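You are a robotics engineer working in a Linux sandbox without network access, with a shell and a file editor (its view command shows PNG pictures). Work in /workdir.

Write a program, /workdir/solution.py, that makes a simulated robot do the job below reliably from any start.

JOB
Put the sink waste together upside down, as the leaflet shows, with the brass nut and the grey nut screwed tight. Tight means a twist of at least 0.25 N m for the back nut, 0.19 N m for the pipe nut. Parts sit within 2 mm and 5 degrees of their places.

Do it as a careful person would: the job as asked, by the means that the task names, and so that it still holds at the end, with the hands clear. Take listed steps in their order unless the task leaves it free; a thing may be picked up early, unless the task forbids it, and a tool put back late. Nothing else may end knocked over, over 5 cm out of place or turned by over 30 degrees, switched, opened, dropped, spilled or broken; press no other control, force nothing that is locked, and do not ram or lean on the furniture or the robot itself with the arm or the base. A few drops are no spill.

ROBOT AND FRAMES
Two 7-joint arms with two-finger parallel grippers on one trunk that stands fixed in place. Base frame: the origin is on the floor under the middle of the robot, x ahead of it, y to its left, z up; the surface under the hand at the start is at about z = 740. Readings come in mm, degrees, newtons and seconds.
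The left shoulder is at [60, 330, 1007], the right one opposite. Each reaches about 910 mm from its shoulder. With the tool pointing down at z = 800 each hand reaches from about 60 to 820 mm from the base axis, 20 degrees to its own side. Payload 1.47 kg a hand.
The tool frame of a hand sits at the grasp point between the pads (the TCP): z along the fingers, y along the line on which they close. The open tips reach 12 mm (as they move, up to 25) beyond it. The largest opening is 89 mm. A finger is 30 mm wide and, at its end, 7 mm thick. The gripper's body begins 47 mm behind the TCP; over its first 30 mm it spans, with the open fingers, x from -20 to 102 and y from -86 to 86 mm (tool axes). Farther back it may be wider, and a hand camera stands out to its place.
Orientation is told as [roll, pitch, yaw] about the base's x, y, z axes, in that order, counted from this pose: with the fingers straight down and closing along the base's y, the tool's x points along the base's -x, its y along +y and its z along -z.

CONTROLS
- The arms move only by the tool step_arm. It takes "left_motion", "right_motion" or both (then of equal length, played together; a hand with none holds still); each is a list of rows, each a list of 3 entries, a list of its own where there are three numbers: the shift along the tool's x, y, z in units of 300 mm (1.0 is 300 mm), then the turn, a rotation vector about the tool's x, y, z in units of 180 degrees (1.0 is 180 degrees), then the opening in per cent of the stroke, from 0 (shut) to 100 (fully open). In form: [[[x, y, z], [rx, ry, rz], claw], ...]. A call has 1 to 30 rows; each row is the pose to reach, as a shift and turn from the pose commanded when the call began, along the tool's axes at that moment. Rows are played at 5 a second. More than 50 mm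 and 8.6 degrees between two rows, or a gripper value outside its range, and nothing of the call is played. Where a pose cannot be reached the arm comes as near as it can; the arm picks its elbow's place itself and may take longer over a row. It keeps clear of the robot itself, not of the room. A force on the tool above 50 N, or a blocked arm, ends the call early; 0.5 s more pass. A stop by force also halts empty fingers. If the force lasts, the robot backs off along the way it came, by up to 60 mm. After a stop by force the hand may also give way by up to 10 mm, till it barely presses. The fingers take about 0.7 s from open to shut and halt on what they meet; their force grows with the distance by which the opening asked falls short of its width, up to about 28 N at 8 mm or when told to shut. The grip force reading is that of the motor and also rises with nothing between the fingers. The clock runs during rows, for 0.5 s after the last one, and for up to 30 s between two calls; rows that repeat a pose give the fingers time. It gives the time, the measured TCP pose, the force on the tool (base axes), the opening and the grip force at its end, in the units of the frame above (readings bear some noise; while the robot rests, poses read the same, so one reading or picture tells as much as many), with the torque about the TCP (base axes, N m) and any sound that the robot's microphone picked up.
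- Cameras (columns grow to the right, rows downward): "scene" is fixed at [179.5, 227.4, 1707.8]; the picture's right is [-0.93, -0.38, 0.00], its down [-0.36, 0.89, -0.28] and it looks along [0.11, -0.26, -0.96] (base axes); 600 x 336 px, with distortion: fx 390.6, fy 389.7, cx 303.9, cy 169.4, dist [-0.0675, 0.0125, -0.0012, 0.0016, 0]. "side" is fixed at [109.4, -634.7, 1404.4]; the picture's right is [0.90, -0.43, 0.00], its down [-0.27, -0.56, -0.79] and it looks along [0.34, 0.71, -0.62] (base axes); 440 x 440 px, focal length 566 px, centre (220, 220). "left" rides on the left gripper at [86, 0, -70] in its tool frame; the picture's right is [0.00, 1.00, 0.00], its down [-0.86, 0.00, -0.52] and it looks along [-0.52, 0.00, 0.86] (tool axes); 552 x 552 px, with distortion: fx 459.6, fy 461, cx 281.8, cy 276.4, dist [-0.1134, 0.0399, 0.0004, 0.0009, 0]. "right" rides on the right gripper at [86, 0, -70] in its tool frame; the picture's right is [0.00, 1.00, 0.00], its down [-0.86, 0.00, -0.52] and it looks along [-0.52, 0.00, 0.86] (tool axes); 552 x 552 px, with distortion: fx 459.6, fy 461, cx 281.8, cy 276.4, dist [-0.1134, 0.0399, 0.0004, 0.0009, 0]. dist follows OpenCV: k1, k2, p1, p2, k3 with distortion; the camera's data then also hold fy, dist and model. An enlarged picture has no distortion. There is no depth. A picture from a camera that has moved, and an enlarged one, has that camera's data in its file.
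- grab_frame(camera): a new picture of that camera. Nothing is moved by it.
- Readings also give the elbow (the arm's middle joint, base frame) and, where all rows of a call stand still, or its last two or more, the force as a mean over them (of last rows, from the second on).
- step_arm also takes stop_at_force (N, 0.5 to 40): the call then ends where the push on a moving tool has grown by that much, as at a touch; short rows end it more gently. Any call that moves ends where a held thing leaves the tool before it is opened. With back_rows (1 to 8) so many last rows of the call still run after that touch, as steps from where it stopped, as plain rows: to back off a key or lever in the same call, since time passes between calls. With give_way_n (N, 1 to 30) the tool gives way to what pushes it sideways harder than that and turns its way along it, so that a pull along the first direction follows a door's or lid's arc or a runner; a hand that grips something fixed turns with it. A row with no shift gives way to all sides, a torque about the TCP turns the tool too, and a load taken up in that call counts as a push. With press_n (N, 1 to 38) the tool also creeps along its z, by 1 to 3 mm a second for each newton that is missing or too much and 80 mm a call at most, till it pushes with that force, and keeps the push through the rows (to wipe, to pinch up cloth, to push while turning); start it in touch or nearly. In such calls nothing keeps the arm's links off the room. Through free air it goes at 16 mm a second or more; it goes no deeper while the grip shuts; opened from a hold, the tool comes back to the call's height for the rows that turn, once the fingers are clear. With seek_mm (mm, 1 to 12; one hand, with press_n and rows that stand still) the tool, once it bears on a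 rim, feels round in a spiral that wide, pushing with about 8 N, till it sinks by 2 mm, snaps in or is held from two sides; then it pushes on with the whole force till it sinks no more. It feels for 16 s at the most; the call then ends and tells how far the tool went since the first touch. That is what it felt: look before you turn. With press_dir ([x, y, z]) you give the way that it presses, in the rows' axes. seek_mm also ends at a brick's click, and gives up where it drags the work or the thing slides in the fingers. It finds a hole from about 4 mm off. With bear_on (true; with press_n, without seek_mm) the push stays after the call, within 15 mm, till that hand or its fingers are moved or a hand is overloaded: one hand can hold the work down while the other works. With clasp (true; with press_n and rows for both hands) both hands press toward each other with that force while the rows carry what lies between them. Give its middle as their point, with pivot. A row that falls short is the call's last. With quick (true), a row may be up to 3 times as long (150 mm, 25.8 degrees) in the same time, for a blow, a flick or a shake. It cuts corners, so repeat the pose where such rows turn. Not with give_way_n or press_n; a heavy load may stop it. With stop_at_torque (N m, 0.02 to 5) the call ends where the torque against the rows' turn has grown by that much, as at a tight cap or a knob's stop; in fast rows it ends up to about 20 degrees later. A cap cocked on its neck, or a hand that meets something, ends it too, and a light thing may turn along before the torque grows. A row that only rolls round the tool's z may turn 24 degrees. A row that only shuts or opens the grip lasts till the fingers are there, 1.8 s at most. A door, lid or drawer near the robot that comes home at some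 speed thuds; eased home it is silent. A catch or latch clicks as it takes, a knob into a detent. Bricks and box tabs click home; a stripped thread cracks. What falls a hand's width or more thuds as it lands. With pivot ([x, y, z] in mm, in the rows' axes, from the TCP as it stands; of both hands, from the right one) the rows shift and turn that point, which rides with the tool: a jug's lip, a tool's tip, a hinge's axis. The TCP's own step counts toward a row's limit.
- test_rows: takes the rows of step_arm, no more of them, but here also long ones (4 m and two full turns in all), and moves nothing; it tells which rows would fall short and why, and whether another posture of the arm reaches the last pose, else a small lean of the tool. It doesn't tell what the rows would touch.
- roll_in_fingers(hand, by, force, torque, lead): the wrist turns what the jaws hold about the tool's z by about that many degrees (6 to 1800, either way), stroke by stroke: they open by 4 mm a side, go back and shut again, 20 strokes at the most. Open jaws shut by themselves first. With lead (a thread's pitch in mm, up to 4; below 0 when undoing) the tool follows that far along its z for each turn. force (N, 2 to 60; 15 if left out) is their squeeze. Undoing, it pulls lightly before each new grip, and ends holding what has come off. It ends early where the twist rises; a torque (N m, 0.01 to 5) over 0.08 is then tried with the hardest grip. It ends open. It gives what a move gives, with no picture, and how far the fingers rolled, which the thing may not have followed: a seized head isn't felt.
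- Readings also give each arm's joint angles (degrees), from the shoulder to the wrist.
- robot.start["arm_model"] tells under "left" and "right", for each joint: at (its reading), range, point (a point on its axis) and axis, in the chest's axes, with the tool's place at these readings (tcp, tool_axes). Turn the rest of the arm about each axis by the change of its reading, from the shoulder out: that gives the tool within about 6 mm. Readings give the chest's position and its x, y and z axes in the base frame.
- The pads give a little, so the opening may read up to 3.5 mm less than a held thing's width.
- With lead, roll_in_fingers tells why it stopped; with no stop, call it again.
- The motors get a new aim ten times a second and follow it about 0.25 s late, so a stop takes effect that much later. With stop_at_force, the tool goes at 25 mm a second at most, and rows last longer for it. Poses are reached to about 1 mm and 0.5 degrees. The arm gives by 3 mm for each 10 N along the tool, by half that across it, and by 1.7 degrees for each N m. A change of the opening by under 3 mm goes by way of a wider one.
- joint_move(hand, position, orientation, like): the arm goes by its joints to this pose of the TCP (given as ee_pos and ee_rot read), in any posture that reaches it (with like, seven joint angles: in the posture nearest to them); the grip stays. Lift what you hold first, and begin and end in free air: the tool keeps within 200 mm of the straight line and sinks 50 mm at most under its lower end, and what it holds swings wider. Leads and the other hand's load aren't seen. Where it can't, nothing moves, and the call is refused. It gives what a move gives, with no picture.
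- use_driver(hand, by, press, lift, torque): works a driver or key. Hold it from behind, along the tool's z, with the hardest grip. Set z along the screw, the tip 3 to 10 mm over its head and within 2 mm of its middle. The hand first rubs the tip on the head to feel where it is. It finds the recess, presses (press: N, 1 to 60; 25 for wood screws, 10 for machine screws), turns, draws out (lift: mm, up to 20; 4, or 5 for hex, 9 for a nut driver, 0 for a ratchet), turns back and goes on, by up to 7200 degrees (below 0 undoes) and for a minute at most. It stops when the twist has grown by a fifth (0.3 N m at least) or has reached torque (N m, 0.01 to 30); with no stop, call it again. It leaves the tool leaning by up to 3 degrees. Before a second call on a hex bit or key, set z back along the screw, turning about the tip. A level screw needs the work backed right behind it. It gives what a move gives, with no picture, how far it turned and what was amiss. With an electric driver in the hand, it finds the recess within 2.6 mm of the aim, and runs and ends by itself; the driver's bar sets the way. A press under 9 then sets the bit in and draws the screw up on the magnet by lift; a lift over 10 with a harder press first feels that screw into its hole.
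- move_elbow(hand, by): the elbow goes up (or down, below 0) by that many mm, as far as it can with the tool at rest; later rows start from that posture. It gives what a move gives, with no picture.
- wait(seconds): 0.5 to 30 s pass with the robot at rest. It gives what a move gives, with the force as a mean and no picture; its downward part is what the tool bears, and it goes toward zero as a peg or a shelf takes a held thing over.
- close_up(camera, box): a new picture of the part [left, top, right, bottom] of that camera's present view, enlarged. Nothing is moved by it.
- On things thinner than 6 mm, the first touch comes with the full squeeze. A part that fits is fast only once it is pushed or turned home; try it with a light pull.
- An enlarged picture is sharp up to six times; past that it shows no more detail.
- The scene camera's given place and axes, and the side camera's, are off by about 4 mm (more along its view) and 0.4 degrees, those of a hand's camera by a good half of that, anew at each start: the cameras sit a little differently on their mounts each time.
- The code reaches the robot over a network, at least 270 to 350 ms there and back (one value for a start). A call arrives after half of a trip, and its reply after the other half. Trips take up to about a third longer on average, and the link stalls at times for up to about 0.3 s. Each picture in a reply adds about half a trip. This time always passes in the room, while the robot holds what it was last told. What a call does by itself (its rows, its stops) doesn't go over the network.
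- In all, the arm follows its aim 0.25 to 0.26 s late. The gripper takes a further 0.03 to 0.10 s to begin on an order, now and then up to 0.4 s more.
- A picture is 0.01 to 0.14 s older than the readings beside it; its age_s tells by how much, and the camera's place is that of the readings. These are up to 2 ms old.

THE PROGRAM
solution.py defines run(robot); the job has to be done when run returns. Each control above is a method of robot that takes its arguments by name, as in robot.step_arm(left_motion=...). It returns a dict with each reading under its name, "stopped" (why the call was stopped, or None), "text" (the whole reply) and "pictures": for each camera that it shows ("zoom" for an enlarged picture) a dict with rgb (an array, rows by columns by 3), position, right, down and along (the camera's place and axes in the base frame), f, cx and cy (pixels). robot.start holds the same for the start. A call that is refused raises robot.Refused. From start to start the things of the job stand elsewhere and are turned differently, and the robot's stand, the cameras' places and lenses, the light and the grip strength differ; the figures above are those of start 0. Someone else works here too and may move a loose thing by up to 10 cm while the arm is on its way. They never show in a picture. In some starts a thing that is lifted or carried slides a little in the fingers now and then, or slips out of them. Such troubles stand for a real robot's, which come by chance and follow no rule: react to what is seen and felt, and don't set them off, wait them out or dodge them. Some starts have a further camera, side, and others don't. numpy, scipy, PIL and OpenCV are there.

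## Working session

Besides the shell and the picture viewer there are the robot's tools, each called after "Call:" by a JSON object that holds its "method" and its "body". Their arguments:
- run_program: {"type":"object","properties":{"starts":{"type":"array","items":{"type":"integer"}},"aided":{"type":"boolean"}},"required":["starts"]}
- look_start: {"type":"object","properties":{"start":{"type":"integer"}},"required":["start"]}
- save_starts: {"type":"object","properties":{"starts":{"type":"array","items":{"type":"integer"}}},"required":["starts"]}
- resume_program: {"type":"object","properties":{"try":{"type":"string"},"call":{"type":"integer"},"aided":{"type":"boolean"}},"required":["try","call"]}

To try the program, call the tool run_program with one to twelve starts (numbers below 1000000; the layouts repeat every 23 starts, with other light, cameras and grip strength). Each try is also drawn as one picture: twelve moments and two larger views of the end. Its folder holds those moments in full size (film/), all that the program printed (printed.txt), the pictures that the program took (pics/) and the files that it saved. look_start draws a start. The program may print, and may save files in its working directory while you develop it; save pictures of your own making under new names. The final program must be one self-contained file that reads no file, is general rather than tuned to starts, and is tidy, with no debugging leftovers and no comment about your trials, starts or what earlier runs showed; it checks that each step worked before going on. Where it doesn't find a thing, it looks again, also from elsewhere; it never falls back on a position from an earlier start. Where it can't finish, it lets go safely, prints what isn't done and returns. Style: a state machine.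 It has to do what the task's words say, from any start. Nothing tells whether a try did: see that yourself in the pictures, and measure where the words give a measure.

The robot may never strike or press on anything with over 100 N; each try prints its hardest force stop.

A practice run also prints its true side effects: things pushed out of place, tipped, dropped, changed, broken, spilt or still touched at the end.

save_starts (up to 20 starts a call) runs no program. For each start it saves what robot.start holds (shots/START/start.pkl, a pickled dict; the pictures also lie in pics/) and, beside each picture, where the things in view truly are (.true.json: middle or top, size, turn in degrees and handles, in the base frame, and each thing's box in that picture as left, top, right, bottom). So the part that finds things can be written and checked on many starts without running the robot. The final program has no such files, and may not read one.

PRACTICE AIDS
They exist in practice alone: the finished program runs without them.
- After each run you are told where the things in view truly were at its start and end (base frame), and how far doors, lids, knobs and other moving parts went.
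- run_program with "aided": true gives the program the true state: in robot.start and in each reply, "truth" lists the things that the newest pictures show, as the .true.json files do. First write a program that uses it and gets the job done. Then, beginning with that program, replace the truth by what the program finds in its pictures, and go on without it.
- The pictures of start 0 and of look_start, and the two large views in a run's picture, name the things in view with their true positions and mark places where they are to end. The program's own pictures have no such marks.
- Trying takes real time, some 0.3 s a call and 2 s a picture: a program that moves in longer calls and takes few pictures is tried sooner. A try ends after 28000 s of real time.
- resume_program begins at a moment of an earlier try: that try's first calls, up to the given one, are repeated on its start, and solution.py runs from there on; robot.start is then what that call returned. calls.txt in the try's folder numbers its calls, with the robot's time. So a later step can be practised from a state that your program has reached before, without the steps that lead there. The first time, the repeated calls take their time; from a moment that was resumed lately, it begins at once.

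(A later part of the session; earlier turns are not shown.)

```bash
cd /workdir && cat src/c_vision.py src/d_arm.py
```

```text
# ---------------------------------------------------------------- pictures

class View:
    """A picture from a hand's camera, with the pose of the camera and of the fingers before it."""

    def __init__(self, picture, hand, gap, mount):
        self.rgb = picture['rgb']
        self.tones = np.sqrt(self.rgb.astype(np.float32) + 4) * 16
        axes = Rotation.from_matrix(np.c_[picture['right'], picture['down'], picture['along']]).as_matrix()
        self.camera = hand @ mount @ hand.inverse() @ Pose(np.array(picture['position'], float), axes)
        self.hand, self.fingers = hand, finger_boxes(gap)
        self.focal = np.array([picture['f'], picture.get('fy', picture['f'])], float)
        self.centre = np.array([picture['cx'], picture['cy']], float)
        self.distortion = picture.get('dist', np.zeros(5))
        self.plans = {}

    def moved(self, hand, gap):
        """The same camera with the hand elsewhere, for telling what it would see."""
        view = copy.copy(self)
        view.camera, view.hand, view.fingers = hand @ self.hand.inverse() @ self.camera, hand, finger_boxes(gap)
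        return view

    @property
    def eye(self):
        return self.camera.p

    def rays(self, pixels):
        flat_pixels = (np.array(pixels) - self.centre) / self.focal
        ideal = cv2.undistortPoints(flat_pixels[:, None], np.eye(3), np.array(self.distortion, float))[:, 0]
        return unit(np.c_[ideal, np.ones(len(ideal))] @ self.camera.R.T)

    def project(self, points):
        q = self.camera.to_local(points)
        x, y = np.moveaxis(q[..., :2] / np.maximum(q[..., 2:], 1.0), -1, 0)
        k1, k2, p1, p2, k3 = self.distortion
        r2 = np.minimum(x * x + y * y, 1.5)
        gain = 1 + r2 * (k1 + r2 * (k2 + r2 * k3))
        return np.stack([x * gain + 2 * p1 * x * y + p2 * (r2 + 2 * x * x),
                         y * gain + p1 * (r2 + 2 * y * y) + 2 * p2 * x * y], -1) * self.focal + self.centre

    def scale(self, point):
        """Pixels per mm at a point."""
        return self.focal[0] / max(self.camera.to_local(point)[2], 20.0)

    def shows(self, points, others=()):
        """Which points are in the picture and hidden neither by the fingers nor by the other parts."""
        pixels = self.project(points)
        seen = ((pixels > 2) & (pixels < np.array(self.rgb.shape[1::-1]) - 3)).all(-1)
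        eye = self.hand.to_local(self.eye)
        rays = self.hand.to_local(points) - eye + 1e-6
        pace = np.moveaxis(1 / rays, -1, 0).astype(np.float32)
        for low, high in self.fingers:
            a, b = ([side * k for side, k in zip((corner - eye).tolist(), pace)] for corner in (low - 0.8, high + 0.8))
            seen &= np.minimum(a, b).max(0) > np.minimum(np.maximum(a, b).min(0), 1.0)
        for part, pose in others:
            seen[seen] = ~part.hides(pose.to_local(points[seen]), pose.to_local(self.eye))
        return seen

    def sample(self, image, pixels):
        pixels = pixels.astype(np.float32)
        return cv2.remap(image, pixels[..., 0], pixels[..., 1], cv2.INTER_LINEAR, borderMode=cv2.BORDER_REPLICATE)

    def plan(self, level):
        """The picture laid on the level plane at that height, in cells of 2 mm.

        Gives the cells' places, their colours, which of them are seen and the edges in 8 directions.
        """
        if level not in self.plans:
            drop = self.eye[2] - level
            middle = self.eye + self.camera.z * drop / max(-self.camera.z[2], 0.5)
            steps = np.arange(-2 * int(0.4 * drop + 25), 2 * int(0.4 * drop + 25))
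            grid = np.dstack(np.meshgrid(middle[0] + steps, middle[1] + steps, [level])).astype(np.float32)
            pixels = self.project(grid)
            blur = max(0.4 * self.scale(middle), 0.3)
            tones = cv2.GaussianBlur(self.sample(cv2.GaussianBlur(self.tones, None, blur), pixels), None, 0.6)
            dx, dy = (cv2.Sobel(tones, cv2.CV_32F, k, 1 - k, scale=0.125) for k in (1, 0))
            xx, yy, xy = (dx * dx).sum(2), (dy * dy).sum(2), (dx * dy).sum(2)
            weight = 1 / (xx + yy + 36)
            cells = grid[::2, ::2]
            seen = self.shows(cells)
            edges = []
            for twice in np.arange(8) * np.pi / 4:
                along = ((yy - xx) * np.cos(twice) - 2 * xy * np.sin(twice)) * weight
                edges.append(cv2.dilate(np.maximum(along, 0).astype(np.float32) ** 3, np.ones((3, 3)))[::2, ::2] * seen)
            edges = np.array(edges)
            self.plans[level] = cells, self.sample(self.rgb, pixels[::2, ::2]), seen, edges - np.roll(edges, 4, 0) / 2
        return self.plans[level]


def shades(rgb):
    r, g, b = np.moveaxis(np.log(rgb.astype(np.float32) + 6), -1, 0)
    return np.stack([r - g, b - g, np.maximum(np.maximum(r, g), b)], -1)


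def likeness(part, rgb):
    """From 0 to 1: how well these colours suit the part."""
    return 1 / (1 + ((((shades(rgb) - part.colour[0]) / part.colour[1]) ** 2).sum(-1) / 2) ** 2)


def measure(view, part, pose, span, others):
    """Looks across each edge of the part for edges in the picture, up to span mm away.

    Gives their offsets in mm, their strengths, and the change of offset with a shift of each point.
    """
    points, tangents, _ = part.sketch(pose, view.eye)
    seen = view.shows(points, others)
    points, tangents = points[seen], tangents[seen]
    if len(points) < 20:
        return None
    scale, pixels = view.scale(part.middle(pose)), view.project(points)
    along = unit(view.project(points + 0.1 * tangents) - pixels)
    normal = along[:, ::-1] * [-1, 1]
    step = 0.5 if span * scale < 12 else 1.0
    reach = np.ceil(span * scale / step) + 4
    offsets = np.arange(-reach, reach + 1) * step
    lines = pixels[:, None] + offsets[:, None] * normal[:, None]
    profile = sum(view.sample(view.tones, lines + k * scale * along[:, None]) for k in (-0.6, -0.2, 0.2, 0.6)) / 4
    profile = cv2.GaussianBlur(profile, (5, 1), 0.5 / step, sigmaY=0.01)
    slope = np.linalg.norm(profile[:, 2:] - profile[:, :-2], axis=2) / (2 * step)
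    before, here, after = slope[:, :-2], slope[:, 1:-1], slope[:, 2:]
    peak = (here > before) & (here >= after)
    where = (offsets[2:-2] + peak * step / 2 * (before - after) / np.minimum(before - 2 * here + after, -1e-6)) / scale
    strength = peak * here ** 2 / (here ** 2 + 25)
    best = np.argsort(-strength, axis=1)[:, :6]
    change = np.stack([((view.project(points + 0.1 * e) - pixels) * normal).sum(1) for e in np.eye(3)], 1)
    sector = (np.round(np.arctan2(along[:, 1], along[:, 0]) * 6 / np.pi) % 6).astype(int)
    share = 1 / np.sqrt(np.bincount(sector)[sector] / len(sector))
    return (np.take_along_axis(where, best, 1), np.take_along_axis(strength, best, 1), change / (0.1 * scale),
            points, share / share.mean())


# What a fit may change: the place on the level, the height as well, or the tilt as well.
SLIDING, RISING, TILTING = 2, 3, 5


def fit(view, part, pose, spans, others, freedom):
    """Moves the part until its edges lie on those of the picture. Gives the pose and a score from 0 to 1."""
    for span in spans:
        found = measure(view, part, pose, span, others)
        if not found:
            return pose, 0.0
        where, strength, change, points, share = found
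        middle = part.middle(pose)
        tilts = np.cross(points - middle, change) @ pose.R[:, :2] / 25
        jacobian = np.c_[change, tilts] * (np.arange(5) < freedom)
        damping = np.eye(5) * len(points) * 1e-4 * span ** 3
        move = np.zeros(5)
        for sigma in np.geomspace(span / 2, max(0.15, span / 8), 12):
            error = where - (jacobian @ move)[:, None]
            weight = strength * np.exp(-0.5 * (error / sigma) ** 2)
            normal = (jacobian.T * weight.sum(1)) @ jacobian + damping
            move += np.linalg.solve(normal, jacobian.T @ (weight * error).sum(1) - damping @ move)
        pose = part.centred(middle + move[:3], turn(np.degrees(pose.R[:, :2] @ move[3:] / 25)) @ pose.z)
    sigma = max(0.25, 0.6 / view.scale(middle))
    return pose, ((strength * np.exp(-0.5 * (error / sigma) ** 2)).max(1) * share).mean()


def colour_match(view, part, pose, others):
    """From 0 to 1: how well the colours where the part is in sight suit it."""
    faces = part.sketch(pose, view.eye)[2]
    faces = faces[view.shows(faces, others)]
    return likeness(part, view.sample(view.rgb, view.project(faces)[None])).mean() if len(faces) else 0.0


def in_sight(view, part, pose, others=()):
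    """The share of the part's near side that a picture shows."""
    return view.shows(part.sketch(pose, view.eye)[2], others).mean()


def leaning(*tilts):
    """Axes all round, for pairs of a tilt and a count."""
    return [turn(heading(a) * tilt) @ UP for tilt, count in tilts for a in np.arange(count) * 360 / count]


STANDING = leaning((0, 1))
PROPPED = leaning((0, 1), (13, 6), (26, 12))
LYING = leaning((93, 48))
OVERTURNED = [-axis for axis in PROPPED]


def search(view, part, axes, ground, count, region=lambda point: True, possible=lambda pose: True):
    """The poses in a picture that look most like the part resting with one of these axes."""
    rise = -part.lowest(part.centred(np.zeros(3), axes[0]))
    level = 5 * round((ground + rise) / 5)
    cells, rgb, seen, edges = view.plan(level)
    size, rim, colour = int(np.clip(750 / rise, 16, 40)), 45, likeness(part, rgb) * seen
    layers = np.concatenate([edges / 90, colour[None] / 60]).astype(np.float32)
    layers = np.pad(layers, ((0, 0), (rim, rim + size), (rim, rim + size)))
    windows = np.lib.stride_tricks.sliding_window_view(layers, (size, size), (1, 2))
    busy = cv2.blur(np.maximum(edges, 0).max(0), (35, 35)) * cv2.blur(colour, (35, 35))
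    hits, chosen = [], []
    for i, j in product(range(0, len(cells), size), repeat=2):
        middle = cells[i, j] + [size, size, 0]
        if busy[i:i + size, j:j + size].max() < 0.004 or not region(middle):
            continue
        for axis in axes:
            points, tangents, faces = part.sketch(part.centred(middle, axis), view.eye)
            rays = np.vstack([spread(points, 90), spread(faces, 40), spread(points + tangents, 90)]) - view.eye
            marks = (view.eye + rays * (level - view.eye[2]) / rays[:, 2:] - middle)[:, :2]
            run = marks[130:] - marks[:90]
            layer = np.r_[np.round(np.arctan2(run[:, 1], run[:, 0]) * 8 / np.pi).astype(int) % 8, [8] * 40]
            dj, di = np.clip(np.round(marks[:130] / 2), -rim, rim).astype(int).T + rim
            score = windows[layer, i + di, j + dj].sum(0)
            down, right = np.unravel_index(score.argmax(), score.shape)
            hits.append((score.max(), cells[i, j] + [2 * right, 2 * down, 0], axis))
    for score, middle, axis in sorted(hits, key=lambda hit: -hit[0]):
        if len(chosen) == count or score < 0.3:
            break
        pose = part.centred(middle, axis)
        if all(np.linalg.norm(middle - part.middle(other)) > 12 for other in chosen) and possible(pose):
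            chosen.append(pose)
    return chosen


def solve_mount(sightings):
    """The small shift and turn of a hand's camera that brings its sightings of one point together.

    Each sighting is a pose of the hand and the point as seen from there. Gives the correction,
    in the tool's frame, the point, and the largest miss across the line of sight that is left.
    """
    rows, values = [np.c_[np.diag([0.02] * 3 + [10.0] * 3), np.zeros((6, 3))]], [np.zeros(6)]
    for hand, point in sightings:
        sight = hand.to_local(point) - CAMERA.p
        weight = swing(UP, hand.R @ sight).T * [[1], [1], [0.08]]
        rows.append(weight @ np.c_[hand.R, hand.R @ np.cross(np.eye(3), sight).T, -np.eye(3)])
        values.append(-weight @ point)
    rows, values = np.vstack(rows), np.concatenate(values)
    x = np.linalg.lstsq(rows, values, rcond=None)[0]
    R = turn(np.degrees(x[3:6]))
    return Pose(CAMERA.p + x[:3] - R @ CAMERA.p, R), x[6:], np.abs(rows @ x - values)[6:].max()


LIKELY, SEEN, CLEAR, SHARP = 0.25, 0.4, 0.6, 0.72

Sighting = namedtuple('Sighting', 'pose score')
Block = namedtuple('Block', 'top half')


def judge(view, part, pose, spans, others, freedom):
    """Fits the part if the picture takes in enough of it; the score is for edges and colour together."""
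    if in_sight(view, part, pose) < 0.5:
        return Sighting(pose, 0.0)
    pose, score = fit(view, part, pose, spans, others, freedom)
    return Sighting(pose, score * min(1.0, colour_match(view, part, pose, others) / 0.5))


def best(sightings):
    return max(sightings, key=lambda sighting: sighting.score, default=Sighting(None, 0.0))


def best_of(view, part, poses, others=(), freedom=TILTING):
    """The best fit that can be had from these rough poses."""
    freedom = min(freedom, RISING) if part is WASTE else freedom
    tries = sorted((judge(view, part, pose, (4, 2.5), others, freedom) for pose in poses), key=lambda one: -one.score)
    return best(judge(view, part, one.pose, (2, 1.5, 1), others, freedom) for one in tries[:3] if one.score > 0.1)


def refine(view, part, pose, others=(), rounds=3):
    """Fits from near a pose. While the fit is poor it tries other tilts, then other distances too."""
    level = abs(pose.z[2]) < 0.6
    rest = unit(flat(pose.z)) if level else UP * np.sign(pose.z[2])
    axes = [rest] + [swing(UP, rest) @ axis for axis in leaning((5 if part is PIPE else 18, 6 * (part is not WASTE)))]
    sight = unit(part.middle(pose) - view.eye)
    found = best_of(view, part, [pose, part.centred(part.middle(pose), rest)], others)
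    if rounds > 1 and found.score < SHARP:
        start, pivot = found.pose or pose, part.height * (0.5 if level else pose.z[2] > 0)
        poses = [Pose.along(start.p + (start.z - axis) * pivot, axis) for axis in axes]
        found = best([found, best_of(view, part, poses, others)])
    if rounds > 2 and found.score < CLEAR:
        poses = [part.centred(part.middle(pose) + sight * far, axis) for axis in axes for far in (-7, 0, 7)]
        found = best([found, best_of(view, part, poses, others)])
    return found


def triangulate(a, b):
    """Points of the room that two pictures both show."""
    sift = cv2.SIFT_create()
    (marks_a, codes_a), (marks_b, codes_b) = (sift.detectAndCompute(view.rgb.max(2), None) for view in (a, b))
    if min(len(marks_a), len(marks_b)) < 10:
        return np.zeros((0, 3))
    pairs = [m for m, n in cv2.BFMatcher().knnMatch(codes_a, codes_b, k=2) if m.distance < 0.75 * n.distance]
    if not pairs:
        return np.zeros((0, 3))
    u, v = a.rays([marks_a[m.queryIdx].pt for m in pairs]), b.rays([marks_b[m.trainIdx].pt for m in pairs])
    normal, base = np.cross(u, v), b.eye - a.eye
    depth = (np.cross(base, v) * normal).sum(1) / np.maximum((normal ** 2).sum(1), 1e-9)
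    return (a.eye + u * depth[:, None])[(np.abs(unit(normal) @ base) < 3) & (depth > 100) & (depth < 700)]


def plane_through(points, eye):
    """The plane on which most of the points lie, with its z toward the eye, or None."""
    if len(points) < 25:
        return None
    triples = points[np.random.default_rng(0).integers(len(points), size=(400, 3))]
    on = max((np.abs((points - p) @ (unit(cross(q - p, r - p)) + 1e-9)) < 2 for p, q, r in triples
              if np.linalg.norm(cross(q - p, r - p)) > 100), key=np.sum, default=[])
    if np.sum(on) < 25:
        return None
    middle = points[on].mean(0)
    normal = np.linalg.svd(points[on] - middle)[2][2]
    return Pose.along(middle, normal * np.sign(normal @ (eye - middle)))


def board_round(foot, views):
    """The middle, the axes and the half sizes of the plain rectangle on which the waste stands."""
    plans = [view.plan(round(foot[2]))[:3] for view in views]
    places = np.vstack([cells[seen] for cells, _, seen in plans])[:, :2] - foot[:2]
    hues = np.vstack([shades(rgb[seen])[:, :2] for _, rgb, seen in plans])
    hue = np.median(hues[np.abs(np.hypot(*places.T) - 55) < 10], axis=0)
    alike, seen = np.zeros((2, 500, 500))
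    cell = tuple(np.clip(np.round(places / 2).astype(int) + 250, 0, 499).T)
    np.add.at(alike, cell, np.linalg.norm(hues - hue, axis=1) < 0.17)
    np.add.at(seen, cell, 1)
    mask = cv2.morphologyEx((alike > 0.5 * seen).astype(np.uint8), cv2.MORPH_OPEN, np.ones((12, 12)))
    _, labels, sizes, _ = cv2.connectedComponentsWithStats(mask)
    if len(sizes) < 2:
        return None
    inside = (np.argwhere(labels == 1 + sizes[1:, 4].argmax()) - 250.5) * 2
    middle, sides, angle = cv2.minAreaRect(inside.astype(np.float32))
    axes = turn(UP * (angle + 90 * (sides[0] > sides[1])))
    return Block(Pose(foot + np.r_[middle, 0], axes), np.sort(sides) / 2 + 1)

# ---------------------------------------------------------------- the arms

MOST_ROWS = 30

# How a hand gives to each newton from below: up and outward in mm, and by tilting in degrees.
YIELD_DOWN, YIELD_INWARD, YIELD_TILT = 0.6, 0.28, 0.05


class Trouble(Exception):
    """A step did not work."""


class Chain:
    """The joints of an arm: tells which poses it reaches, and in what posture."""

    def __init__(self, model, chest):
        self.at, self.limits = np.array(model['at']), np.array(model['range'])
        self.points = chest.to_world(np.array(model['point']))
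        self.axes = unit(np.array(model['axis']) @ chest.R.T)
        self.tool = chest @ Pose(np.array(model['tcp']), np.array(model['tool_axes']).T)
        self.shoulder = self.points[0]

    def forward(self, joints):
        """The tool's pose, and a point on each joint's axis and its direction."""
        moved, points, axes = IDENTITY, [], []
        for point, axis, angle in zip(self.points, self.axes, joints - self.at):
            points.append(moved.to_world(point))
            axes.append(moved.R @ axis)
            moved = moved @ IDENTITY.turned(axis * angle, point)
        return moved @ self.tool, np.array(points), np.array(axes)

    def spare(self, joints):
        """How far each joint is from its end, or from where the elbow or the wrist is straight."""
        return np.r_[joints - self.limits[:, 0], self.limits[:, 1] - joints, joints[3] - 30, joints[5]]

    def posture(self, pose):
        """Joint angles for the pose with the elbow upright, or None if the arm would be near an end."""
        facing = azimuth(pose.p - 250 * pose.z - self.shoulder)
        joints = np.array([facing * self.axes[0][2], 0, 0, 100, 0, 95, 0])
        tool, _, axes = self.forward(joints)
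        joints[6] = rotvec(swing(pose.z, tool.z) @ pose.R @ tool.R.T) @ axes[6]
        for _ in range(15):
            tool, points, axes = self.forward(joints)
            miss = np.r_[pose.p - tool.p, 200 * np.radians(rotvec(pose.R @ tool.R.T))]
            if np.abs(miss).max() < 1:
                return wrap(joints) if self.spare(wrap(joints)).min() > 15 else None
            jacobian = np.c_[np.cross(axes, tool.p - points), 200 * axes].T * [1, 1, 0, 1, 1, 1, 1]
            step = np.degrees(jacobian.T @ np.linalg.solve(jacobian @ jacobian.T + 50 * np.eye(6), miss))
            joints = joints + step * min(1, 30 / np.abs(step).max())
        return None

    def strain(self, joints):
        """A cost for a posture: it grows near the ends of the arm's reach."""
        return np.inf if joints is None else (np.maximum(40 - self.spare(joints), 0) ** 2).sum() / 200


def effort(joints, other):
    """A cost for going from one posture to another."""
    return np.abs(joints - other).max() / 150


class Link:
    """The robot and the newest readings that it gave."""

    def __init__(self, robot):
        self.robot, self.readings = robot, robot.start

    def call(self, control, **arguments):
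        """Runs a control and tells why it was stopped, if it was."""
        try:
            self.readings = getattr(self.robot, control)(**arguments)
        except self.robot.Refused as refusal:
            raise Trouble(f'{control} was refused: {refusal}') from None
        return self.readings['stopped'] or ''


class Arm:
    """One arm with its hand and its camera."""

    def __init__(self, link, side):
        start = link.robot.start
        self.link, self.side, self.sign = link, side, 1 if side == 'left' else -1
        chest = Pose(np.array(start['chest position']), np.array(start['chest axes']).T)
        self.chain = Chain(start['arm_model'][side], chest)
        self.aim, self.opening, self.mount = self.pose, FULL_GAP, IDENTITY
        self.home = Pose(np.array([300, 520 * self.sign, 1080.0]), tool_axes(180))
        self.lens = View(start['pictures'][side], self.pose, self.gap, IDENTITY)

    def read(self, name):
        return np.array(self.link.readings[f'{self.side}_{name}'], float)

    @property
    def pose(self):
        axes = Rotation.from_euler('xyz', self.read('ee_rot'), degrees=True).as_matrix() @ FINGERS_DOWN
        return Pose(self.read('ee_pos'), axes)

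    @property
    def gap(self):
        return float(self.read('finger_gap'))

    @property
    def joints(self):
        return self.read('joint angles')

    @property
    def lag(self):
        """In free air: what to add to a pose, in its own frame, so that the hand really takes it."""
        return self.pose.inverse() @ self.aim

    def effort(self, joints):
        """A cost for taking that posture; it is higher if the other arm has to make room first."""
        return effort(joints, self.joints) + 2 * (np.linalg.norm(self.aim.p - self.home.p) < 10)

    def is_far(self, joints):
        """Whether a straight way would not lead to that posture, or a joint has far to go."""
        halfway = self.chain.forward((joints + self.joints) / 2)[0]
        change = np.abs(joints - self.joints) / ([1] * 6 + [2])
        return change.max() > 42 or np.linalg.norm(rotvec(halfway.R @ self.aim.R.T)) > 80

    def follow(self, steps, rest=1, **limits):
        """Plays a row for each step: a pose for the hand or an opening for the fingers. Tells why it was stopped."""
        rows = [(self.aim, self.opening)]
        for step in steps + steps[-1:] * rest:
            rows.append((step, rows[-1][1]) if isinstance(step, Pose) else (rows[-1][0], step))
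        for first in range(1, len(rows), MOST_ROWS):
            batch = rows[first:first + MOST_ROWS]
            moves = [(self.aim.inverse() @ pose, min(opening / FULL_GAP, 1)) for pose, opening in batch]
            motion = [[list(move.p / 300), list(rotvec(move.R) / 180), 100 * share] for move, share in moves]
            stopped = self.link.call('step_arm', **{self.side + '_motion': motion}, **limits)
            self.aim, self.opening = batch[-1]
            if stopped:
                self.aim = self.pose
                return stopped
        return ''

    def move(self, *targets, step=40, opening=None, **options):
        """Goes through the targets on straight lines; a new opening is taken at the first of them."""
        legs = [start.towards(end, step, 8) for start, end in zip((self.aim, *targets), targets)]
        legs[0] += [opening] * (opening not in (None, self.opening))
        return self.follow(sum(legs, []), **options)

    def pushing(self, pose, newtons):
        """What to ask for so that the hand, held fast in a pose, pushes straight down: the arm yields aslant."""
        inward = unit(flat(self.chain.shoulder - pose.p))
        tilted = pose.turned(cross(inward, UP) * YIELD_TILT * newtons, pose.p)
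        return tilted.shifted((YIELD_INWARD * inward - YIELD_DOWN * UP) * newtons)

    def relax(self):
        """Takes off the force with which the hand pushes on something."""
        self.move(self.pose, step=10)

    def seek(self):
        """Feels round for the way down past a rim."""
        self.follow([self.aim], 0, press_n=10, press_dir=list(-self.aim.R[2]), seek_mm=3)
        self.aim = self.pose.shifted(-UP * 0.5 * self.read('contact_force')[2])
        self.relax()

    def settle(self, within=0.5):
        """In free air, takes out what is left between the pose that was asked for and the measured one."""
        target = self.aim
        for _ in range(3):
            miss, askew = self.pose.p - target.p, np.linalg.norm(rotvec(self.pose.R @ target.R.T)) > 0.6
            if np.linalg.norm(miss) < within and not askew:
                return
            self.aim = Pose(self.pose.p - 0.4 * np.clip(miss, -1, 1), self.pose.R if askew else target.R)
            self.move(target, step=20, rest=2)
        if np.linalg.norm(self.pose.p - target.p) > 4:
            self.aim = self.pose
            raise Trouble(f'the {self.side} arm does not get to its place')

    def jump(self, target):
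        """Goes by the joints, which also sets the elbow upright again."""
        joints = self.chain.posture(target)
        if joints is None:
            raise Trouble(f'the {self.side} arm does not reach its place')
        angles = Rotation.from_matrix(target.R @ FINGERS_DOWN).as_euler('xyz', degrees=True)
        if self.link.call('joint_move', hand=self.side, position=list(target.p), orientation=list(angles),
                          like=list(joints)):
            self.aim = self.pose
            raise Trouble(f'the {self.side} arm was stopped on its way')
        self.aim = target

    def open(self, opening):
        self.follow([opening], 2)

    def facing(self, point, axes, distance, aside=0):
        """The tool's pose, with these axes, from which the camera looks at a point."""
        return Pose(point - axes @ CAMERA.to_world(np.array([aside, 0, distance])), axes)

    def look(self, points=None, margin=12):
        """A picture: of the whole view, or enlarged round the points."""
        if points is None:
            picture = self.link.robot.grab_frame(camera=self.side)['pictures'][self.side]
        else:
            lens = self.lens.moved(self.pose, self.gap)
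            size, pixels = np.array(lens.rgb.shape[1::-1]) - 1, lens.project(points)
            half = min(np.ptp(pixels, axis=0).max() / 2 + margin * lens.scale(points[0]), size.min() / 2)
            middle = np.clip((pixels.min(0) + pixels.max(0)) / 2, half, size - half)
            box = [int(edge) for edge in np.r_[middle - half, middle + half]]
            picture = self.link.robot.close_up(camera=self.side, box=box)['pictures']['zoom']
        return View(picture, self.pose, self.gap, self.mount)
```

```bash
cd /workdir && cat src/e_room.py
```

```text
# ---------------------------------------------------------------- the room

TABLE_MIDDLE = np.array([470.0, 0.0, 740.0])
BOARD_HEIGHT = 8.0
BAR_HALF = np.array([46.0, 9.0])
TALLEST = BOARD_HEIGHT + PIPE.height
TRUNK = 130.0


class Room:
    """What is known of the table: the parts, the board, the bars under the washers and the leaflet."""

    def __init__(self):
        self.poses, self.last_seen, self.stack = {}, {}, [WASTE]
        self.board, self.bars, self.leaflet = None, {}, None

    @property
    def foot(self):
        return self.poses[WASTE].p

    @property
    def table(self):
        return self.foot[2] - BOARD_HEIGHT if WASTE in self.poses else TABLE_MIDDLE[2]

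    @property
    def ceiling(self):
        """A height that no part reaches."""
        return max([self.table + TALLEST] + [part.highest(pose) for part, pose in self.poses.items()])

    @property
    def anchor(self):
        """The part of the stack that the next part goes over or into."""
        return [part for part in self.stack if part in (WASTE, SEAL, PIPE)][-1]

    @property
    def marker(self):
        """The part by which the stack is known."""
        return BACK_NUT if BACK_NUT in self.stack else WASTE

    @property
    def missing(self):
        return [part for part in PARTS if part not in self.stack]

    @property
    def mouth(self):
        return self.anchor.top(self.poses[self.anchor])

    def others(self, *skip):
        return [(part, pose) for part, pose in self.poses.items() if part not in skip]

    def stacked(self, *skip, shift=0):
        return [(part, self.poses[part].shifted(shift)) for part in self.stack if part not in skip]

    def landing(self, part):
        """Where a part comes to rest when it is put on the stack."""
        return Pose.along(self.foot + UP * (THREADS[part].start if part in THREADS else part.seat))

    def note(self, part, pose):
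        """Notes where a loose part is. A washer lies flat on the board or the table, or at first on its bar."""
        upright, washer = angle_between(pose.z, UP) < 4, part in WASHERS
        pose = part.centred(part.middle(pose), UP) if upright else pose
        if washer and pose.p[2] > self.foot[2] + 4:
            if part not in self.last_seen:
                self.bars[part] = pose.p
        elif washer and upright:
            pose = pose.at_height(self.foot[2] if pose.p[2] > self.table + BOARD_HEIGHT / 2 else self.table)
        self.poses[part] = self.last_seen[part] = pose

    def move_stack(self, point):
        """Notes that the stack's axis goes through this point."""
        self.poses.update(self.stacked(shift=flat(point - self.foot)))

    def floor(self, points):
        """The height of the table, the board or a bar under each point; until they are seen, of what may be there."""
        if not self.board:
            return np.full(len(points), self.table + TALLEST)
        level = np.full(len(points), self.table)
        bars = [Block(Pose(top, self.board.top.R), BAR_HALF) for top in self.bars.values()]
        for top, half in [self.board] + bars:
            level[(np.abs(top.to_local(points)[:, :2]) < half + 2).all(1)] = top.p[2]
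        return level

    def headroom(self, points):
        return (points[:, 2] - self.floor(points)).min()

    def clearance(self, points, skip=()):
        """How far the points keep from the parts and the leaflet."""
        gaps = [part.distance(pose, points) for part, pose in self.others(*skip)]
        if self.leaflet:
            gaps.append(self.leaflet.to_local(points)[:, 2].min() - 6)
        return min(gaps, default=np.inf)

    def crowding(self, tool, gaps=(FULL_GAP,), skip=()):
        """A cost for the hand being there: near things, near the trunk, or low beyond the board's ends."""
        points = tool.to_world(hand_skin(*gaps))
        headroom = self.headroom(points)
        clearance = self.clearance(points, skip) if headroom > 0.9 else 0
        if clearance < 1.5:
            return np.inf
        cost = (max(14 - clearance, 0) / 6) ** 2 + max(3 - headroom, 0) / 2 + max(TRUNK - points[:, 0].min(), 0) / 10
        if self.board:
            beyond = np.abs(self.board.top.to_local(points)[:, 1]) - self.board.half[1] - 10
            cost += max(np.minimum(beyond, self.table + 70 - points[:, 2]).max(), 0) / 6
        return cost

    def before_leaflet(self, point, margin=-25):
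        return not self.leaflet or self.leaflet.to_local(point)[2] > margin

    def possible(self, part, pose):
        """Whether a part can be there: not in the table, the air, another part or the leaflet's drawings."""
        return (-15 < part.lowest(pose) - self.table < 60 and self.before_leaflet(part.middle(pose), 8)
                and all(other.distance(there, part.points(pose)) > -5 for other, there in self.others(part)))


# ---------------------------------------------------------------- planning

HOVER = 20.0

Choice = namedtuple('Choice', 'cost arm tool joints')
NO_CHOICE = Choice(np.inf, None, None, None)


def cheapest(choices):
    return min(choices, key=lambda choice: choice.cost, default=NO_CHOICE)


def drawn_back(tool):
    """Where a hand waits and looks before it goes round a part of the stack."""
    return tool.shifted(UP * 50 - 65 * flat(tool.z))


def drawn_in(arm, tool):
    """The pose, or one nearby, that the arm reaches while it keeps well off the other shoulder."""
    for shift, goal in product(range(0, 181, 30), (TABLE_MIDDLE, arm.chain.shoulder)):
        near = tool.shifted(unit(flat(goal - tool.p)) * shift)
        apart = np.linalg.norm(flat(near.p - arm.chain.shoulder * [1, -1, 1]))
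        if apart > 300 and arm.chain.posture(near) is not None:
            return near
    return tool


def stance(part, grip):
    """The pose in which a held part is let go over a floor at height 0: as near upright as the hand allows."""
    hand = grip.to_world(hand_skin(*part.gaps))
    for tilt in range(0, 181, 4):
        pose = IDENTITY.turned(unit(cross(grip.z, -UP)) * tilt, UP * part.height / 2)
        lowest = min(pose.to_world(hand)[:, 2].min() - 1.5, part.lowest(pose))
        if part.lowest(pose) - lowest < 7:
            break
    return pose.shifted(-UP * lowest)


def feasible(choice, task):
    if choice.cost == np.inf:
        raise Trouble(f'there is no way to {task}')
    return choice


class Planner:
    """Chooses the arm and the pose of the hand for looking, picking up, putting down and screwing.

    doubt adds chance to the costs, so that what has failed is not tried the same way again.
    """

    def __init__(self, room):
        self.room, self.doubt, self.dice = room, 0.0, np.random.default_rng(0)

    def choice(self, arm, tool, cost):
        joints = arm.chain.posture(tool) if cost < np.inf else None
        return Choice(cost + arm.chain.strain(joints), arm, tool, joints)

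    def chance(self):
        return self.doubt * self.dice.random()

    def nearest(self, choices):
        """The best choice, counting the way to it from where its arm is."""
        return cheapest(choice._replace(cost=choice.cost + choice.arm.effort(choice.joints) + self.chance())
                        for choice in choices if choice.cost < np.inf)

    def vantage(self, arms, point, pitch, distance):
        """A pose from which a camera looks at the point."""
        tools = [(arm, arm.facing(point, tool_axes(yaw, pitch), distance)) for arm in arms for yaw in range(0, 360, 30)]
        choices = (self.choice(arm, tool, self.room.crowding(tool)) for arm, tool in tools)
        return feasible(self.nearest(choices), 'look at the place')

    def lift(self, part, grip):
        """How far above its landing the part must be let go, for the hand to keep off the stack."""
        points = (self.room.landing(part) @ grip).to_world(hand_skin(*part.gaps))
        margin = 3 if PIPE in self.room.stack else 0.9
        for lift in range(part.drop[0], part.drop[1] + 1):
            if all(other.distance(pose, points + UP * lift) > margin for other, pose in self.room.stacked()):
                return lift
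        return np.inf

    def placings(self, arm, part, grip, foot, rise):
        """The ways to stand the held part upright on that foot, coming down from so much higher."""
        skip = self.room.stack + [part]
        tools = [Pose(foot, turn(UP * yaw)) @ grip for yaw in range(0, 360, 15)]
        lows = [self.choice(arm, tool, self.room.crowding(tool, part.gaps, skip)) for tool in tools]
        highs = [self.choice(arm, low.tool.shifted(UP * rise), low.cost) for low in lows]
        return [low._replace(cost=high.cost) for low, high in zip(lows, highs) if high.cost < np.inf]

    def fittings(self, arm, part, grip):
        """The ways to put the held part on the stack."""
        lift, room = self.lift(part, grip), self.room
        if lift == np.inf:
            return []
        foot = room.landing(part).p + UP * lift
        return self.placings(arm, part, grip, foot, room.mouth[2] + HOVER - foot[2])

    def hover(self, fitting, part, grip):
        """A pose over the stack from which the camera sees the stack's mouth past the held part."""
        room, arm = self.room, fitting.arm
        above = fitting.tool.shifted(UP * (room.mouth[2] + HOVER - (fitting.tool @ grip.inverse()).p[2]))
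        rim = room.mouth + np.array([heading(a) * 17 for a in range(0, 360, 15)])
        back = unit(flat(room.mouth - above.to_world(CAMERA.p)))

        def cost(shift):
            tool = above.shifted(shift)
            hidden = 1 - arm.lens.moved(tool, part.width).shows(rim, [(part, tool @ grip.inverse())]).mean()
            crowding = room.crowding(tool, part.gaps, room.stack)
            return 10 * max(hidden, 0.2) + np.linalg.norm(shift) / 20 + crowding + self.chance()

        shifts = [back * out + UP * up for out in (-15, 0, 15, 30, 45) for up in (0, 20, 40)]
        return above.shifted(min(shifts, key=cost))

    def grips(self, part):
        """The ways to close round a part with the fingers level: cost, height, pitch and the tool's pose."""
        pose = self.room.poses[part]
        pose = Pose(pose.p, pose.R @ turn(UP * azimuth(pose.R[2])))
        heights, pitches = part.grips, (0, 10, -10, 20, -20, 30, -30, 45, -45)
        if pose.z[2] < -0.5:
            heights, pitches = (part.height - 16, part.height - 19), (-115, -125, -135)
        elif pose.z[2] < 0.5 or part is PIPE:
            pitches = range(-60, 106, 15)
        for rank, height in enumerate(heights):
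            for pitch, yaw in product(pitches, range(0, 360, 15)):
                tool = pose @ part.grip(height, yaw, pitch)
                slant, askew = angle_between(tool.z, -UP), abs(tool.R[2, 1])
                if askew > 0.14 or slant > 68:
                    continue
                if part.distance(pose, tool.to_world(hand_skin(part.opening))) > 3:
                    cost = rank / 2 + (pitch / (45 if part is PIPE else 14)) ** 2 + (slant / 50) ** 2 + 5 * askew
                    yield cost + self.room.crowding(tool, part.gaps, [part]) + self.chance(), height, pitch, tool

    def pick(self, arms, part):
        """The best way to take a part; one from which it has to be set down and taken anew comes last."""
        found, fittings = NO_CHOICE, {}
        for cost, height, pitch, tool in sorted(self.grips(part), key=lambda grip: grip[0]):
            if cost >= found.cost:
                break
            grip = part.grip(height, 0, pitch)
            detour = 15 + angle_between(stance(part, grip).z, UP)
            for arm in arms:
                choice = self.choice(arm, tool, cost)
                if choice.cost >= found.cost or arm.chain.posture(tool.shifted(UP * 120)) is None:
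                    continue
                if (arm, height, pitch) not in fittings:
                    fittings[arm, height, pitch] = self.fittings(arm, part, grip)
                onward = [way.cost + effort(way.joints, choice.joints) for way in fittings[arm, height, pitch]]
                total = choice.cost + min(onward + [detour]) + arm.effort(choice.joints) / 2
                found = cheapest([found, choice._replace(cost=total)])
        return feasible(found, f'take the {part.name}')

    def free_spot(self, arms, arm, part, grip):
        """A way to set the held part down on the board, where both arms reach it if that can be."""
        top, half = self.room.board
        spots = [top.to_world(np.array([x, y, 0]))
                 for x in np.linspace(-1, 1, 5) * (half[0] - 40) for y in np.linspace(-1, 1, 13) * (half[1] - 40)]
        costs = []
        for spot in spots:
            rim = spot + np.array([heading(a) * (part.radius + 22) for a in range(0, 360, 15)] + [UP * 0]) + UP
            gap = self.room.clearance(rim, [part]) if self.room.floor(rim).max() <= spot[2] else 0
            reach = max(np.linalg.norm(flat(spot - other.chain.shoulder)) for other in arms)
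            costs.append(reach / 50 + max(30 - gap, 0) / 10 + self.chance() if gap > 0 else np.inf)
        for k in np.argsort(costs)[:min(12, np.isfinite(costs).sum())]:
            choice = self.nearest(way._replace(cost=way.cost + self.room.crowding(way.tool, part.gaps, [part]))
                                  for way in self.placings(arm, part, stance(part, grip) @ grip, spots[k], HOVER))
            if choice.cost < np.inf:
                return choice
        raise Trouble(f'there is no room to set the {part.name} down')

    def stroke(self, arms, nut):
        """The best start for turning a nut clockwise, and the angle through which the hand can turn from it."""
        thread, found = THREADS[nut], (NO_CHOICE, 0)
        tools = [self.room.poses[nut] @ nut.grip(thread.grip, yaw, thread.pitch) for yaw in range(360, 0, -10)]
        costs = [self.room.crowding(tool, nut.gaps, self.room.stack) for tool in tools]
        for arm in arms:
            stretch = max(np.linalg.norm(flat(self.room.foot - arm.chain.shoulder)) - 560, 0) / 30
            ways = [self.choice(arm, tool, cost + stretch) for tool, cost in zip(tools, costs)] * 2
            for first in range(len(tools)):
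                worst = ways[first].cost
                waiting = self.choice(arm, drawn_back(tools[first]), 0 if worst < np.inf else worst)
                if waiting.cost == np.inf:
                    continue
                start = waiting.cost + self.chance() + arm.effort(waiting.joints) / 2
                for count in range(1, 25):
                    before, way = ways[first + count - 1:first + count + 1]
                    worst = max(worst, way.cost)
                    if worst == np.inf or np.abs(way.joints - before.joints).max() > 30:
                        break
                    if count >= 4 and start + worst + 40 / count < found[0].cost:
                        found = ways[first]._replace(cost=start + worst + 40 / count), 10 * count
        return feasible(found[0], f'turn the {nut.name}'), found[1]

    def route(self, arm, target, skin, least, swing_over):
        """The poses above the two ends of a way between which the hand, given as points, passes everything.

        The hand keeps above the height least, and goes by its joints if it is to swing over.
        """
        room, ends = self.room, (arm.aim, target)
        lows = [end.to_world(skin)[:, 2].min() for end in ends]
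        for level in least + np.arange(0, 260, 15):
            start, end = (end.shifted(UP * max(level - low, 0)) for end, low in zip(ends, lows))
            end = drawn_in(arm, end) if swing_over else end
            last = arm.chain.posture(end)
            if last is None:
                break
            way = [start] + start.towards(end, 15, 8)
            if swing_over:
                first = arm.chain.posture(start)
                first = arm.joints if first is None or effort(first, arm.joints) > 0.6 else first
                way = [arm.chain.forward(joints)[0] for joints in np.linspace(first, last, 12)[1:]]
            points = np.vstack([pose.to_world(skin) for pose in way])
            if min(room.headroom(points), room.clearance(points)) > (25 if swing_over else 15):
                return start, end
        raise Trouble(f'the {arm.side} arm has no clear way')

    def low_route(self, arm, target, skin):
        """A way for a hand and its load, given as points, that is no higher than it must be: a part may slip."""
        room, start = self.room, arm.aim
        thirds = zip(np.linspace(start.p, target.p, 4), np.linspace(arm.joints, arm.chain.posture(target), 4))
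        corners = [start, *[Pose(p, arm.chain.forward(joints)[0].R) for p, joints in thirds][1:3], target]
        way, heights = sum((a.towards(b, 18, 7) for a, b in zip(corners, corners[1:])), [start, start]), []
        for pose in way:
            points = pose.to_world(skin)
            rises = room.table + 40 - points[:, 2].min() + np.arange(0, 240, 8)
            rise = next((rise for rise in rises if room.clearance(points + UP * rise) > 12), None)
            if rise is None:
                raise Trouble(f'the {arm.side} arm has no clear way')
            heights.append(pose.p[2] + rise)
        heights = np.r_[start.p[2], maximum_filter1d(heights, 3), target.p[2]]
        heights = np.minimum(np.maximum.accumulate(heights), np.maximum.accumulate(heights[::-1])[::-1])
        return [pose.at_height(z) for pose, z in zip(way, heights[1:])]
```

```bash
cd /workdir && sed -n 1,300p src/f_job.py
```

```text
# ---------------------------------------------------------------- the job

CAMERA_DOWN = 31
MOST_SETBACKS = 10
SEARCH_ORDER = (FIBRE, BACK_NUT, SEAL, CONE, RUBBER, TRAP_NUT, PIPE_NUT, PIPE)
CALIBRATION_VIEWS = ((20, 0, 225, 50), (65, 0, 300, -90), (110, 31, 240, 0), (155, -14, 270, 0), (200, 0, 225, -50),
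                     (245, 0, 300, 90))
LIGHT_PUSH, MOST_PUSH = 13, 56


class Job:
    """The state machine. A state does its step, checks it and returns the next state, or raises Trouble."""

    def __init__(self, robot):
        self.link = Link(robot)
        self.arms = [Arm(self.link, side) for side in ('left', 'right')]
        self.room = Room()
        self.plan = Planner(self.room)
        self.arm = None             # the arm at work; the other one is at home
        self.part = None            # the part being worked on
        self.grip = None            # the tool's pose in that part's frame, while it is held
        self.tool = None            # where the hand is to go next
        self.sweep = 0              # how far it can turn a nut from there
        self.calibrated, self.surveyed, self.tight = [], False, []
        self.setbacks = self.repeats = 0

    def run(self):
        state = self.clear_view
        while state:
            try:
                state = state()
            except Trouble as trouble:
                print('Setback:', trouble)
                self.setbacks += 1
                self.repeats, self.plan.doubt = 0, min(self.setbacks - 0.5, 4)
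                state = self.recover if self.setbacks <= MOST_SETBACKS else self.give_up

    def advance(self):
        self.setbacks = self.repeats = self.plan.doubt = 0
        return self.choose

    def again(self, state):
        """Goes back to a state, but not for ever."""
        self.repeats += 1
        if self.repeats > 5:
            raise Trouble(f'the work on the {self.part.name} does not get on')
        return state

    # ---- shared moves

    def travel(self, arm, target, opening=None):
        """Brings the empty hand over everything to the target."""
        room, joints = self.room, arm.chain.posture(target)
        if joints is None:
            raise Trouble(f'the {arm.side} arm does not reach its place')
        if self.arm not in (None, arm):
            self.travel(self.arm, self.arm.home)
        self.arm, skin = arm, hand_skin(round(arm.gap), opening or round(arm.gap))
        far, near = arm.is_far(joints), np.linalg.norm(flat(target.p - arm.aim.p)) < 30
        start, end = self.plan.route(arm, target, skin, room.ceiling + 55 if far else
                                     room.table + 50 if near else room.ceiling + 15, far)
        way = [start, start] if start.p[2] > arm.aim.p[2] + 1 else []
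        if far:
            self.pass_through(way)
            arm.jump(end)
        way = [] if far else way + [end]
        low = np.clip(room.ceiling + 5 - target.to_world(skin)[:, 2].min(), 0, end.p[2] - target.p[2])
        if end.p[2] > target.p[2] + low + 1 or opening not in (None, arm.opening):
            way += [end, target.shifted(UP * low)]
        self.pass_through(way, opening=opening)
        self.pass_through([target] * int(low > 1), stop_at_force=10)
        arm.settle(2.5)

    def carry(self, target):
        """Brings the hand with the part that it holds to the target."""
        arm, part = self.arm, self.part
        if arm.chain.posture(target) is None:
            raise Trouble(f'the {arm.side} arm does not reach its place')
        way = self.plan.low_route(arm, target, np.vstack([hand_skin(part.width), part.points(self.grip.inverse())]))
        self.pass_through(way)
        self.pass_through([target] * int(way[-1].p[2] > target.p[2]), stop_at_force=10)
        arm.settle(2.5)

    def pass_through(self, way, step=30, **options):
        if way and self.arm.move(*way, step=step, **options):
            raise Trouble(f'the {self.arm.side} hand was stopped on its way')

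    def stand_over(self, point, pitch, distance):
        choice = self.plan.vantage([self.arm] if self.grip else self.arms, point, pitch, distance)
        if self.grip:
            self.carry(choice.tool)
        else:
            self.travel(choice.arm, choice.tool, FULL_GAP)

    def lower(self, target, last, force, step):
        """Goes over the target and down to it, feeling its way for the last so many mm.

        Gives how far short of the target a touch has ended that.
        """
        arm = self.arm

        def way(goal):
            aim = goal @ arm.lag
            return [aim.at_height(arm.aim.p[2]), aim]

        self.pass_through(way(target.shifted(UP * last)), step=12)
        stopped = arm.move(*way(target), step=step, stop_at_force=force)
        if not stopped and arm.pose.p[2] - target.p[2] < 2.5:
            return 0
        if not stopped:
            arm.relax()
        return arm.pose.p[2] - target.p[2]

    def surround(self, part, choice):
        """Brings the open hand round a part of the stack, after a last look at where the stack is."""
        room, anchor, planned = self.room, self.room.anchor, self.room.foot
        self.travel(choice.arm, drawn_back(choice.tool), part.opening)
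        sighting = self.see_stacked(anchor)
        if sighting.score < SEEN or np.linalg.norm(anchor.top(sighting.pose) - room.mouth) > 12:
            raise Trouble('the stack is not where it was')
        room.move_stack(sighting.pose.p)
        self.tool = choice.tool.shifted(room.foot - planned)
        if self.lower(self.tool, 35, force=6, step=5) > 2.5:
            raise Trouble(f'the hand met something over the {part.name}')

    def holds(self, part):
        return part.width - 4.5 < self.arm.gap < 2 * part.radius + 3

    def let_go(self):
        self.room.note(self.part, self.arm.pose @ self.grip.inverse())
        self.grip = None
        self.arm.open(self.part.opening)

    # ---- shared looks

    def stations(self, middle, first=()):
        """Goes from one place to the next round a point, and gives a picture from above at each."""
        offsets = np.array([(-70, 170, 0), (70, 170, 0), (70, 0, 0), (-70, 0, 0), (-70, -170, 0), (70, -170, 0)])
        for point in [*first, *(middle + offsets)]:
            self.stand_over(point + self.plan.doubt * flat(self.plan.dice.uniform(-15, 15, 3)), CAMERA_DOWN, 330)
            yield self.arm.look()

    def spot(self, view, part, axes):
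        """The best sighting of a loose part in a whole picture, confirmed in an enlarged one."""
        room, others, found = self.room, self.room.others(part), best([])
        possible = partial(room.possible, part)
        for pose in search(view, part, axes, room.table + BOARD_HEIGHT, 3, room.before_leaflet, possible):
            rough = refine(view, part, pose, others, rounds=1)
            whole = rough.score > LIKELY and in_sight(view, part, rough.pose) > 0.85
            if found.score < CLEAR and whole and possible(rough.pose):
                sighting = refine(self.arm.look(part.points(rough.pose)), part, rough.pose, others)
                if sighting.score > SEEN and possible(sighting.pose):
                    found = best([found, sighting])
        return found

    def spot_anyhow(self, view, part):
        """The same for a part that may have fallen on its side or its head."""
        rests = [PROPPED] + [LYING] * (part not in WASHERS) + [OVERTURNED] * (part not in (*WASHERS, PIPE))
        return best(self.spot(view, part, axes) for axes in rests)

    def see_stacked(self, part, shift=0, view=None, held=()):
        """A close look at a part of the stack, with the stack shifted from where it was."""
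        pose = self.room.poses[part].shifted(shift)
        heights = np.linspace(part.seat, THREADS[part].start, 4) if part in THREADS and part not in self.tight else []
        poses = [pose] + [Pose.along(self.room.foot + shift + UP * height) for height in heights]
        view, found = view or self.arm.look(part.points(pose), margin=20), best([])
        for aside, freedom in product([0] + [heading(angle) * 7 for angle in range(0, 360, 60)], (RISING, SLIDING)):
            if found.score < CLEAR:
                others = [*self.room.stacked(part, shift=shift + aside), *held]
                sighting = best_of(view, part, [pose.shifted(aside) for pose in poses], others, freedom)
                if sighting.pose and min(abs(sighting.pose.p[2] - pose.p[2]) for pose in poses) < 3.5:
                    found = best([found, sighting])
        return found

    def see_landed(self, part):
        """An enlarged look for a part that has been let go over the stack."""
        room, landing = self.room, self.room.landing(part)
        rises = np.arange(0, min(room.mouth[2] - landing.p[2] + 5, 40), 5)
        return best_of(self.arm.look(part.points(landing), margin=25), part,
                       [landing.shifted(UP * rise) for rise in rises], room.stacked())

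    def face_stack(self, part):
        tall = PIPE in self.room.stack + [part]
        self.stand_over(part.middle(self.room.landing(part)), 0, 230 if tall else 190)

    # ---- getting to know the table

    def clear_view(self):
        self.travel(self.arms[0], self.arms[0].home)
        self.arm = self.arms[1]
        return self.choose

    def choose(self):
        room = self.room
        loose = [part for part in room.stack if part in THREADS and part not in self.tight]
        lost = [part for part in room.missing[:1 if self.setbacks > 3 else None] if part not in room.poses]
        if WASTE not in room.poses:
            return self.find_waste
        if len(self.calibrated) < len(self.arms):
            return self.calibrate
        if not room.leaflet:
            return self.find_leaflet
        if not self.surveyed:
            return self.survey
        if not loose + room.missing:
            return self.finish
        self.part = (lost + loose + room.missing)[0]
        return self.find_part if lost else self.reach_nut if loose else self.approach

    def find_waste(self):
        for view in self.stations(TABLE_MIDDLE, [TABLE_MIDDLE]):
            sighting = self.spot(view, WASTE, STANDING)
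            if sighting.score > (CLEAR if self.setbacks < 2 else SEEN):
                self.room.note(WASTE, sighting.pose)
                return self.choose
        raise Trouble('the sink waste is not to be seen')

    def calibrate(self):
        """Finds how a hand's camera sits on its mount, from views of the waste from all round."""
        arm = next(arm for arm in self.arms[::-1] if arm not in self.calibrated)
        pose, sightings = self.room.poses[WASTE], []
        for yaw, pitch, distance, aside in CALIBRATION_VIEWS:
            for more_yaw, more_pitch in ((0, 0), (15, 0), (-15, 0), (0, -15), (0, 15)):
                axes = tool_axes((yaw + more_yaw) * arm.sign + 8 * self.plan.chance(), pitch + more_pitch)
                tool = arm.facing(WASTE.middle(pose), axes, distance, aside)
                if arm.chain.strain(arm.chain.posture(tool)) < 5:
                    self.travel(arm, tool)
                    view = arm.look(WASTE.points(pose))
                    sighting = best_of(view, WASTE, [pose] + search(view, WASTE, STANDING, pose.p[2], 2))
                    if sighting.score > SEEN:
                        sightings.append((view.hand, WASTE.middle(sighting.pose)))
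                    break
        mount, middle, miss = solve_mount(sightings) if len(sightings) > 2 else (None, None, np.inf)
        if miss > 0.8:
            del self.room.poses[WASTE]
            raise Trouble(f'the views of the waste from the {arm.side} camera do not agree')
        arm.mount = mount
        self.calibrated.append(arm)
        self.room.note(WASTE, WASTE.centred(middle, UP))
        return self.choose

    def find_leaflet(self):
        """Measures the plane of the leaflet, which stands close behind the parts."""
        foot = self.room.foot
        tools = [Pose(foot + [-10, 0, 212], tool_axes(yaw, -22)) for yaw in (-15, 0, 15)]
        choices = (self.plan.choice(arm, tool, 0) for arm in self.arms for tool in tools)
        choice, views = feasible(self.plan.nearest(choices), 'look at the leaflet'), []
        for aside in (-55, 55):
            self.travel(choice.arm, choice.tool.shifted([0, aside, 0]))
            views.append(self.arm.look())
        points = triangulate(*views)
        points = points[(points[:, 2] > foot[2] + 22) & (np.linalg.norm(points - foot, axis=1) > 120)]
        plane = plane_through(points, views[0].eye)
        if not plane or plane.z[2] > 0.85:
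            raise Trouble('the leaflet is not to be seen')
        self.room.leaflet = plane
        return self.choose

    def survey(self):
        """Finds the board and the parts; those that look less like any other come first."""
        room, views = self.room, []
        for view in self.stations(room.foot):
            views.append(view)
            for part, axes in [(part, PROPPED) for part in SEARCH_ORDER] + [(PIPE, LYING)]:
                sighting = best([]) if part in room.poses else self.spot(view, part, axes)
                if sighting.score > CLEAR:
                    room.note(part, sighting.pose)
        room.board = room.board or board_round(room.foot, views)
        if not room.board:
            raise Trouble('the board is not to be seen')
        self.surveyed = True
        return self.choose

    def find_part(self):
        """Looks for a part that is not where it was: first near there, then all over the table."""
        part, room = self.part, self.room
        first = [np.r_[room.last_seen[part].p[:2], room.table]] if part in room.last_seen else []
        for view in self.stations(room.foot, first):
            sighting = self.spot_anyhow(view, part)
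            if sighting.score > (CLEAR if self.setbacks < 3 else SEEN):
                room.note(part, sighting.pose)
                return self.choose
        room.poses, self.surveyed = dict(room.stacked()), False     # it may have been taken for another part
        raise Trouble(f'the {part.name} is not to be seen')

    def find_stack(self):
        """Looks where the stack stands now, and whether a part that was lost has fallen into its place."""
        room, marker = self.room, self.room.marker
        known = room.poses[marker]

        def possible(pose):
            return np.linalg.norm(pose.p - known.p) < 150 and room.before_leaflet(pose.p, 25)

        for view in self.stations(room.foot, [room.foot]):
            for pose in [known] + search(view, marker, STANDING, known.p[2], 3, room.before_leaflet, possible):
                shift = flat(pose.p - known.p)
                sighting = self.see_stacked(marker, shift)
                if sighting.score > (SEEN if np.linalg.norm(shift) < 20 else CLEAR - 0.02 * self.setbacks):
```

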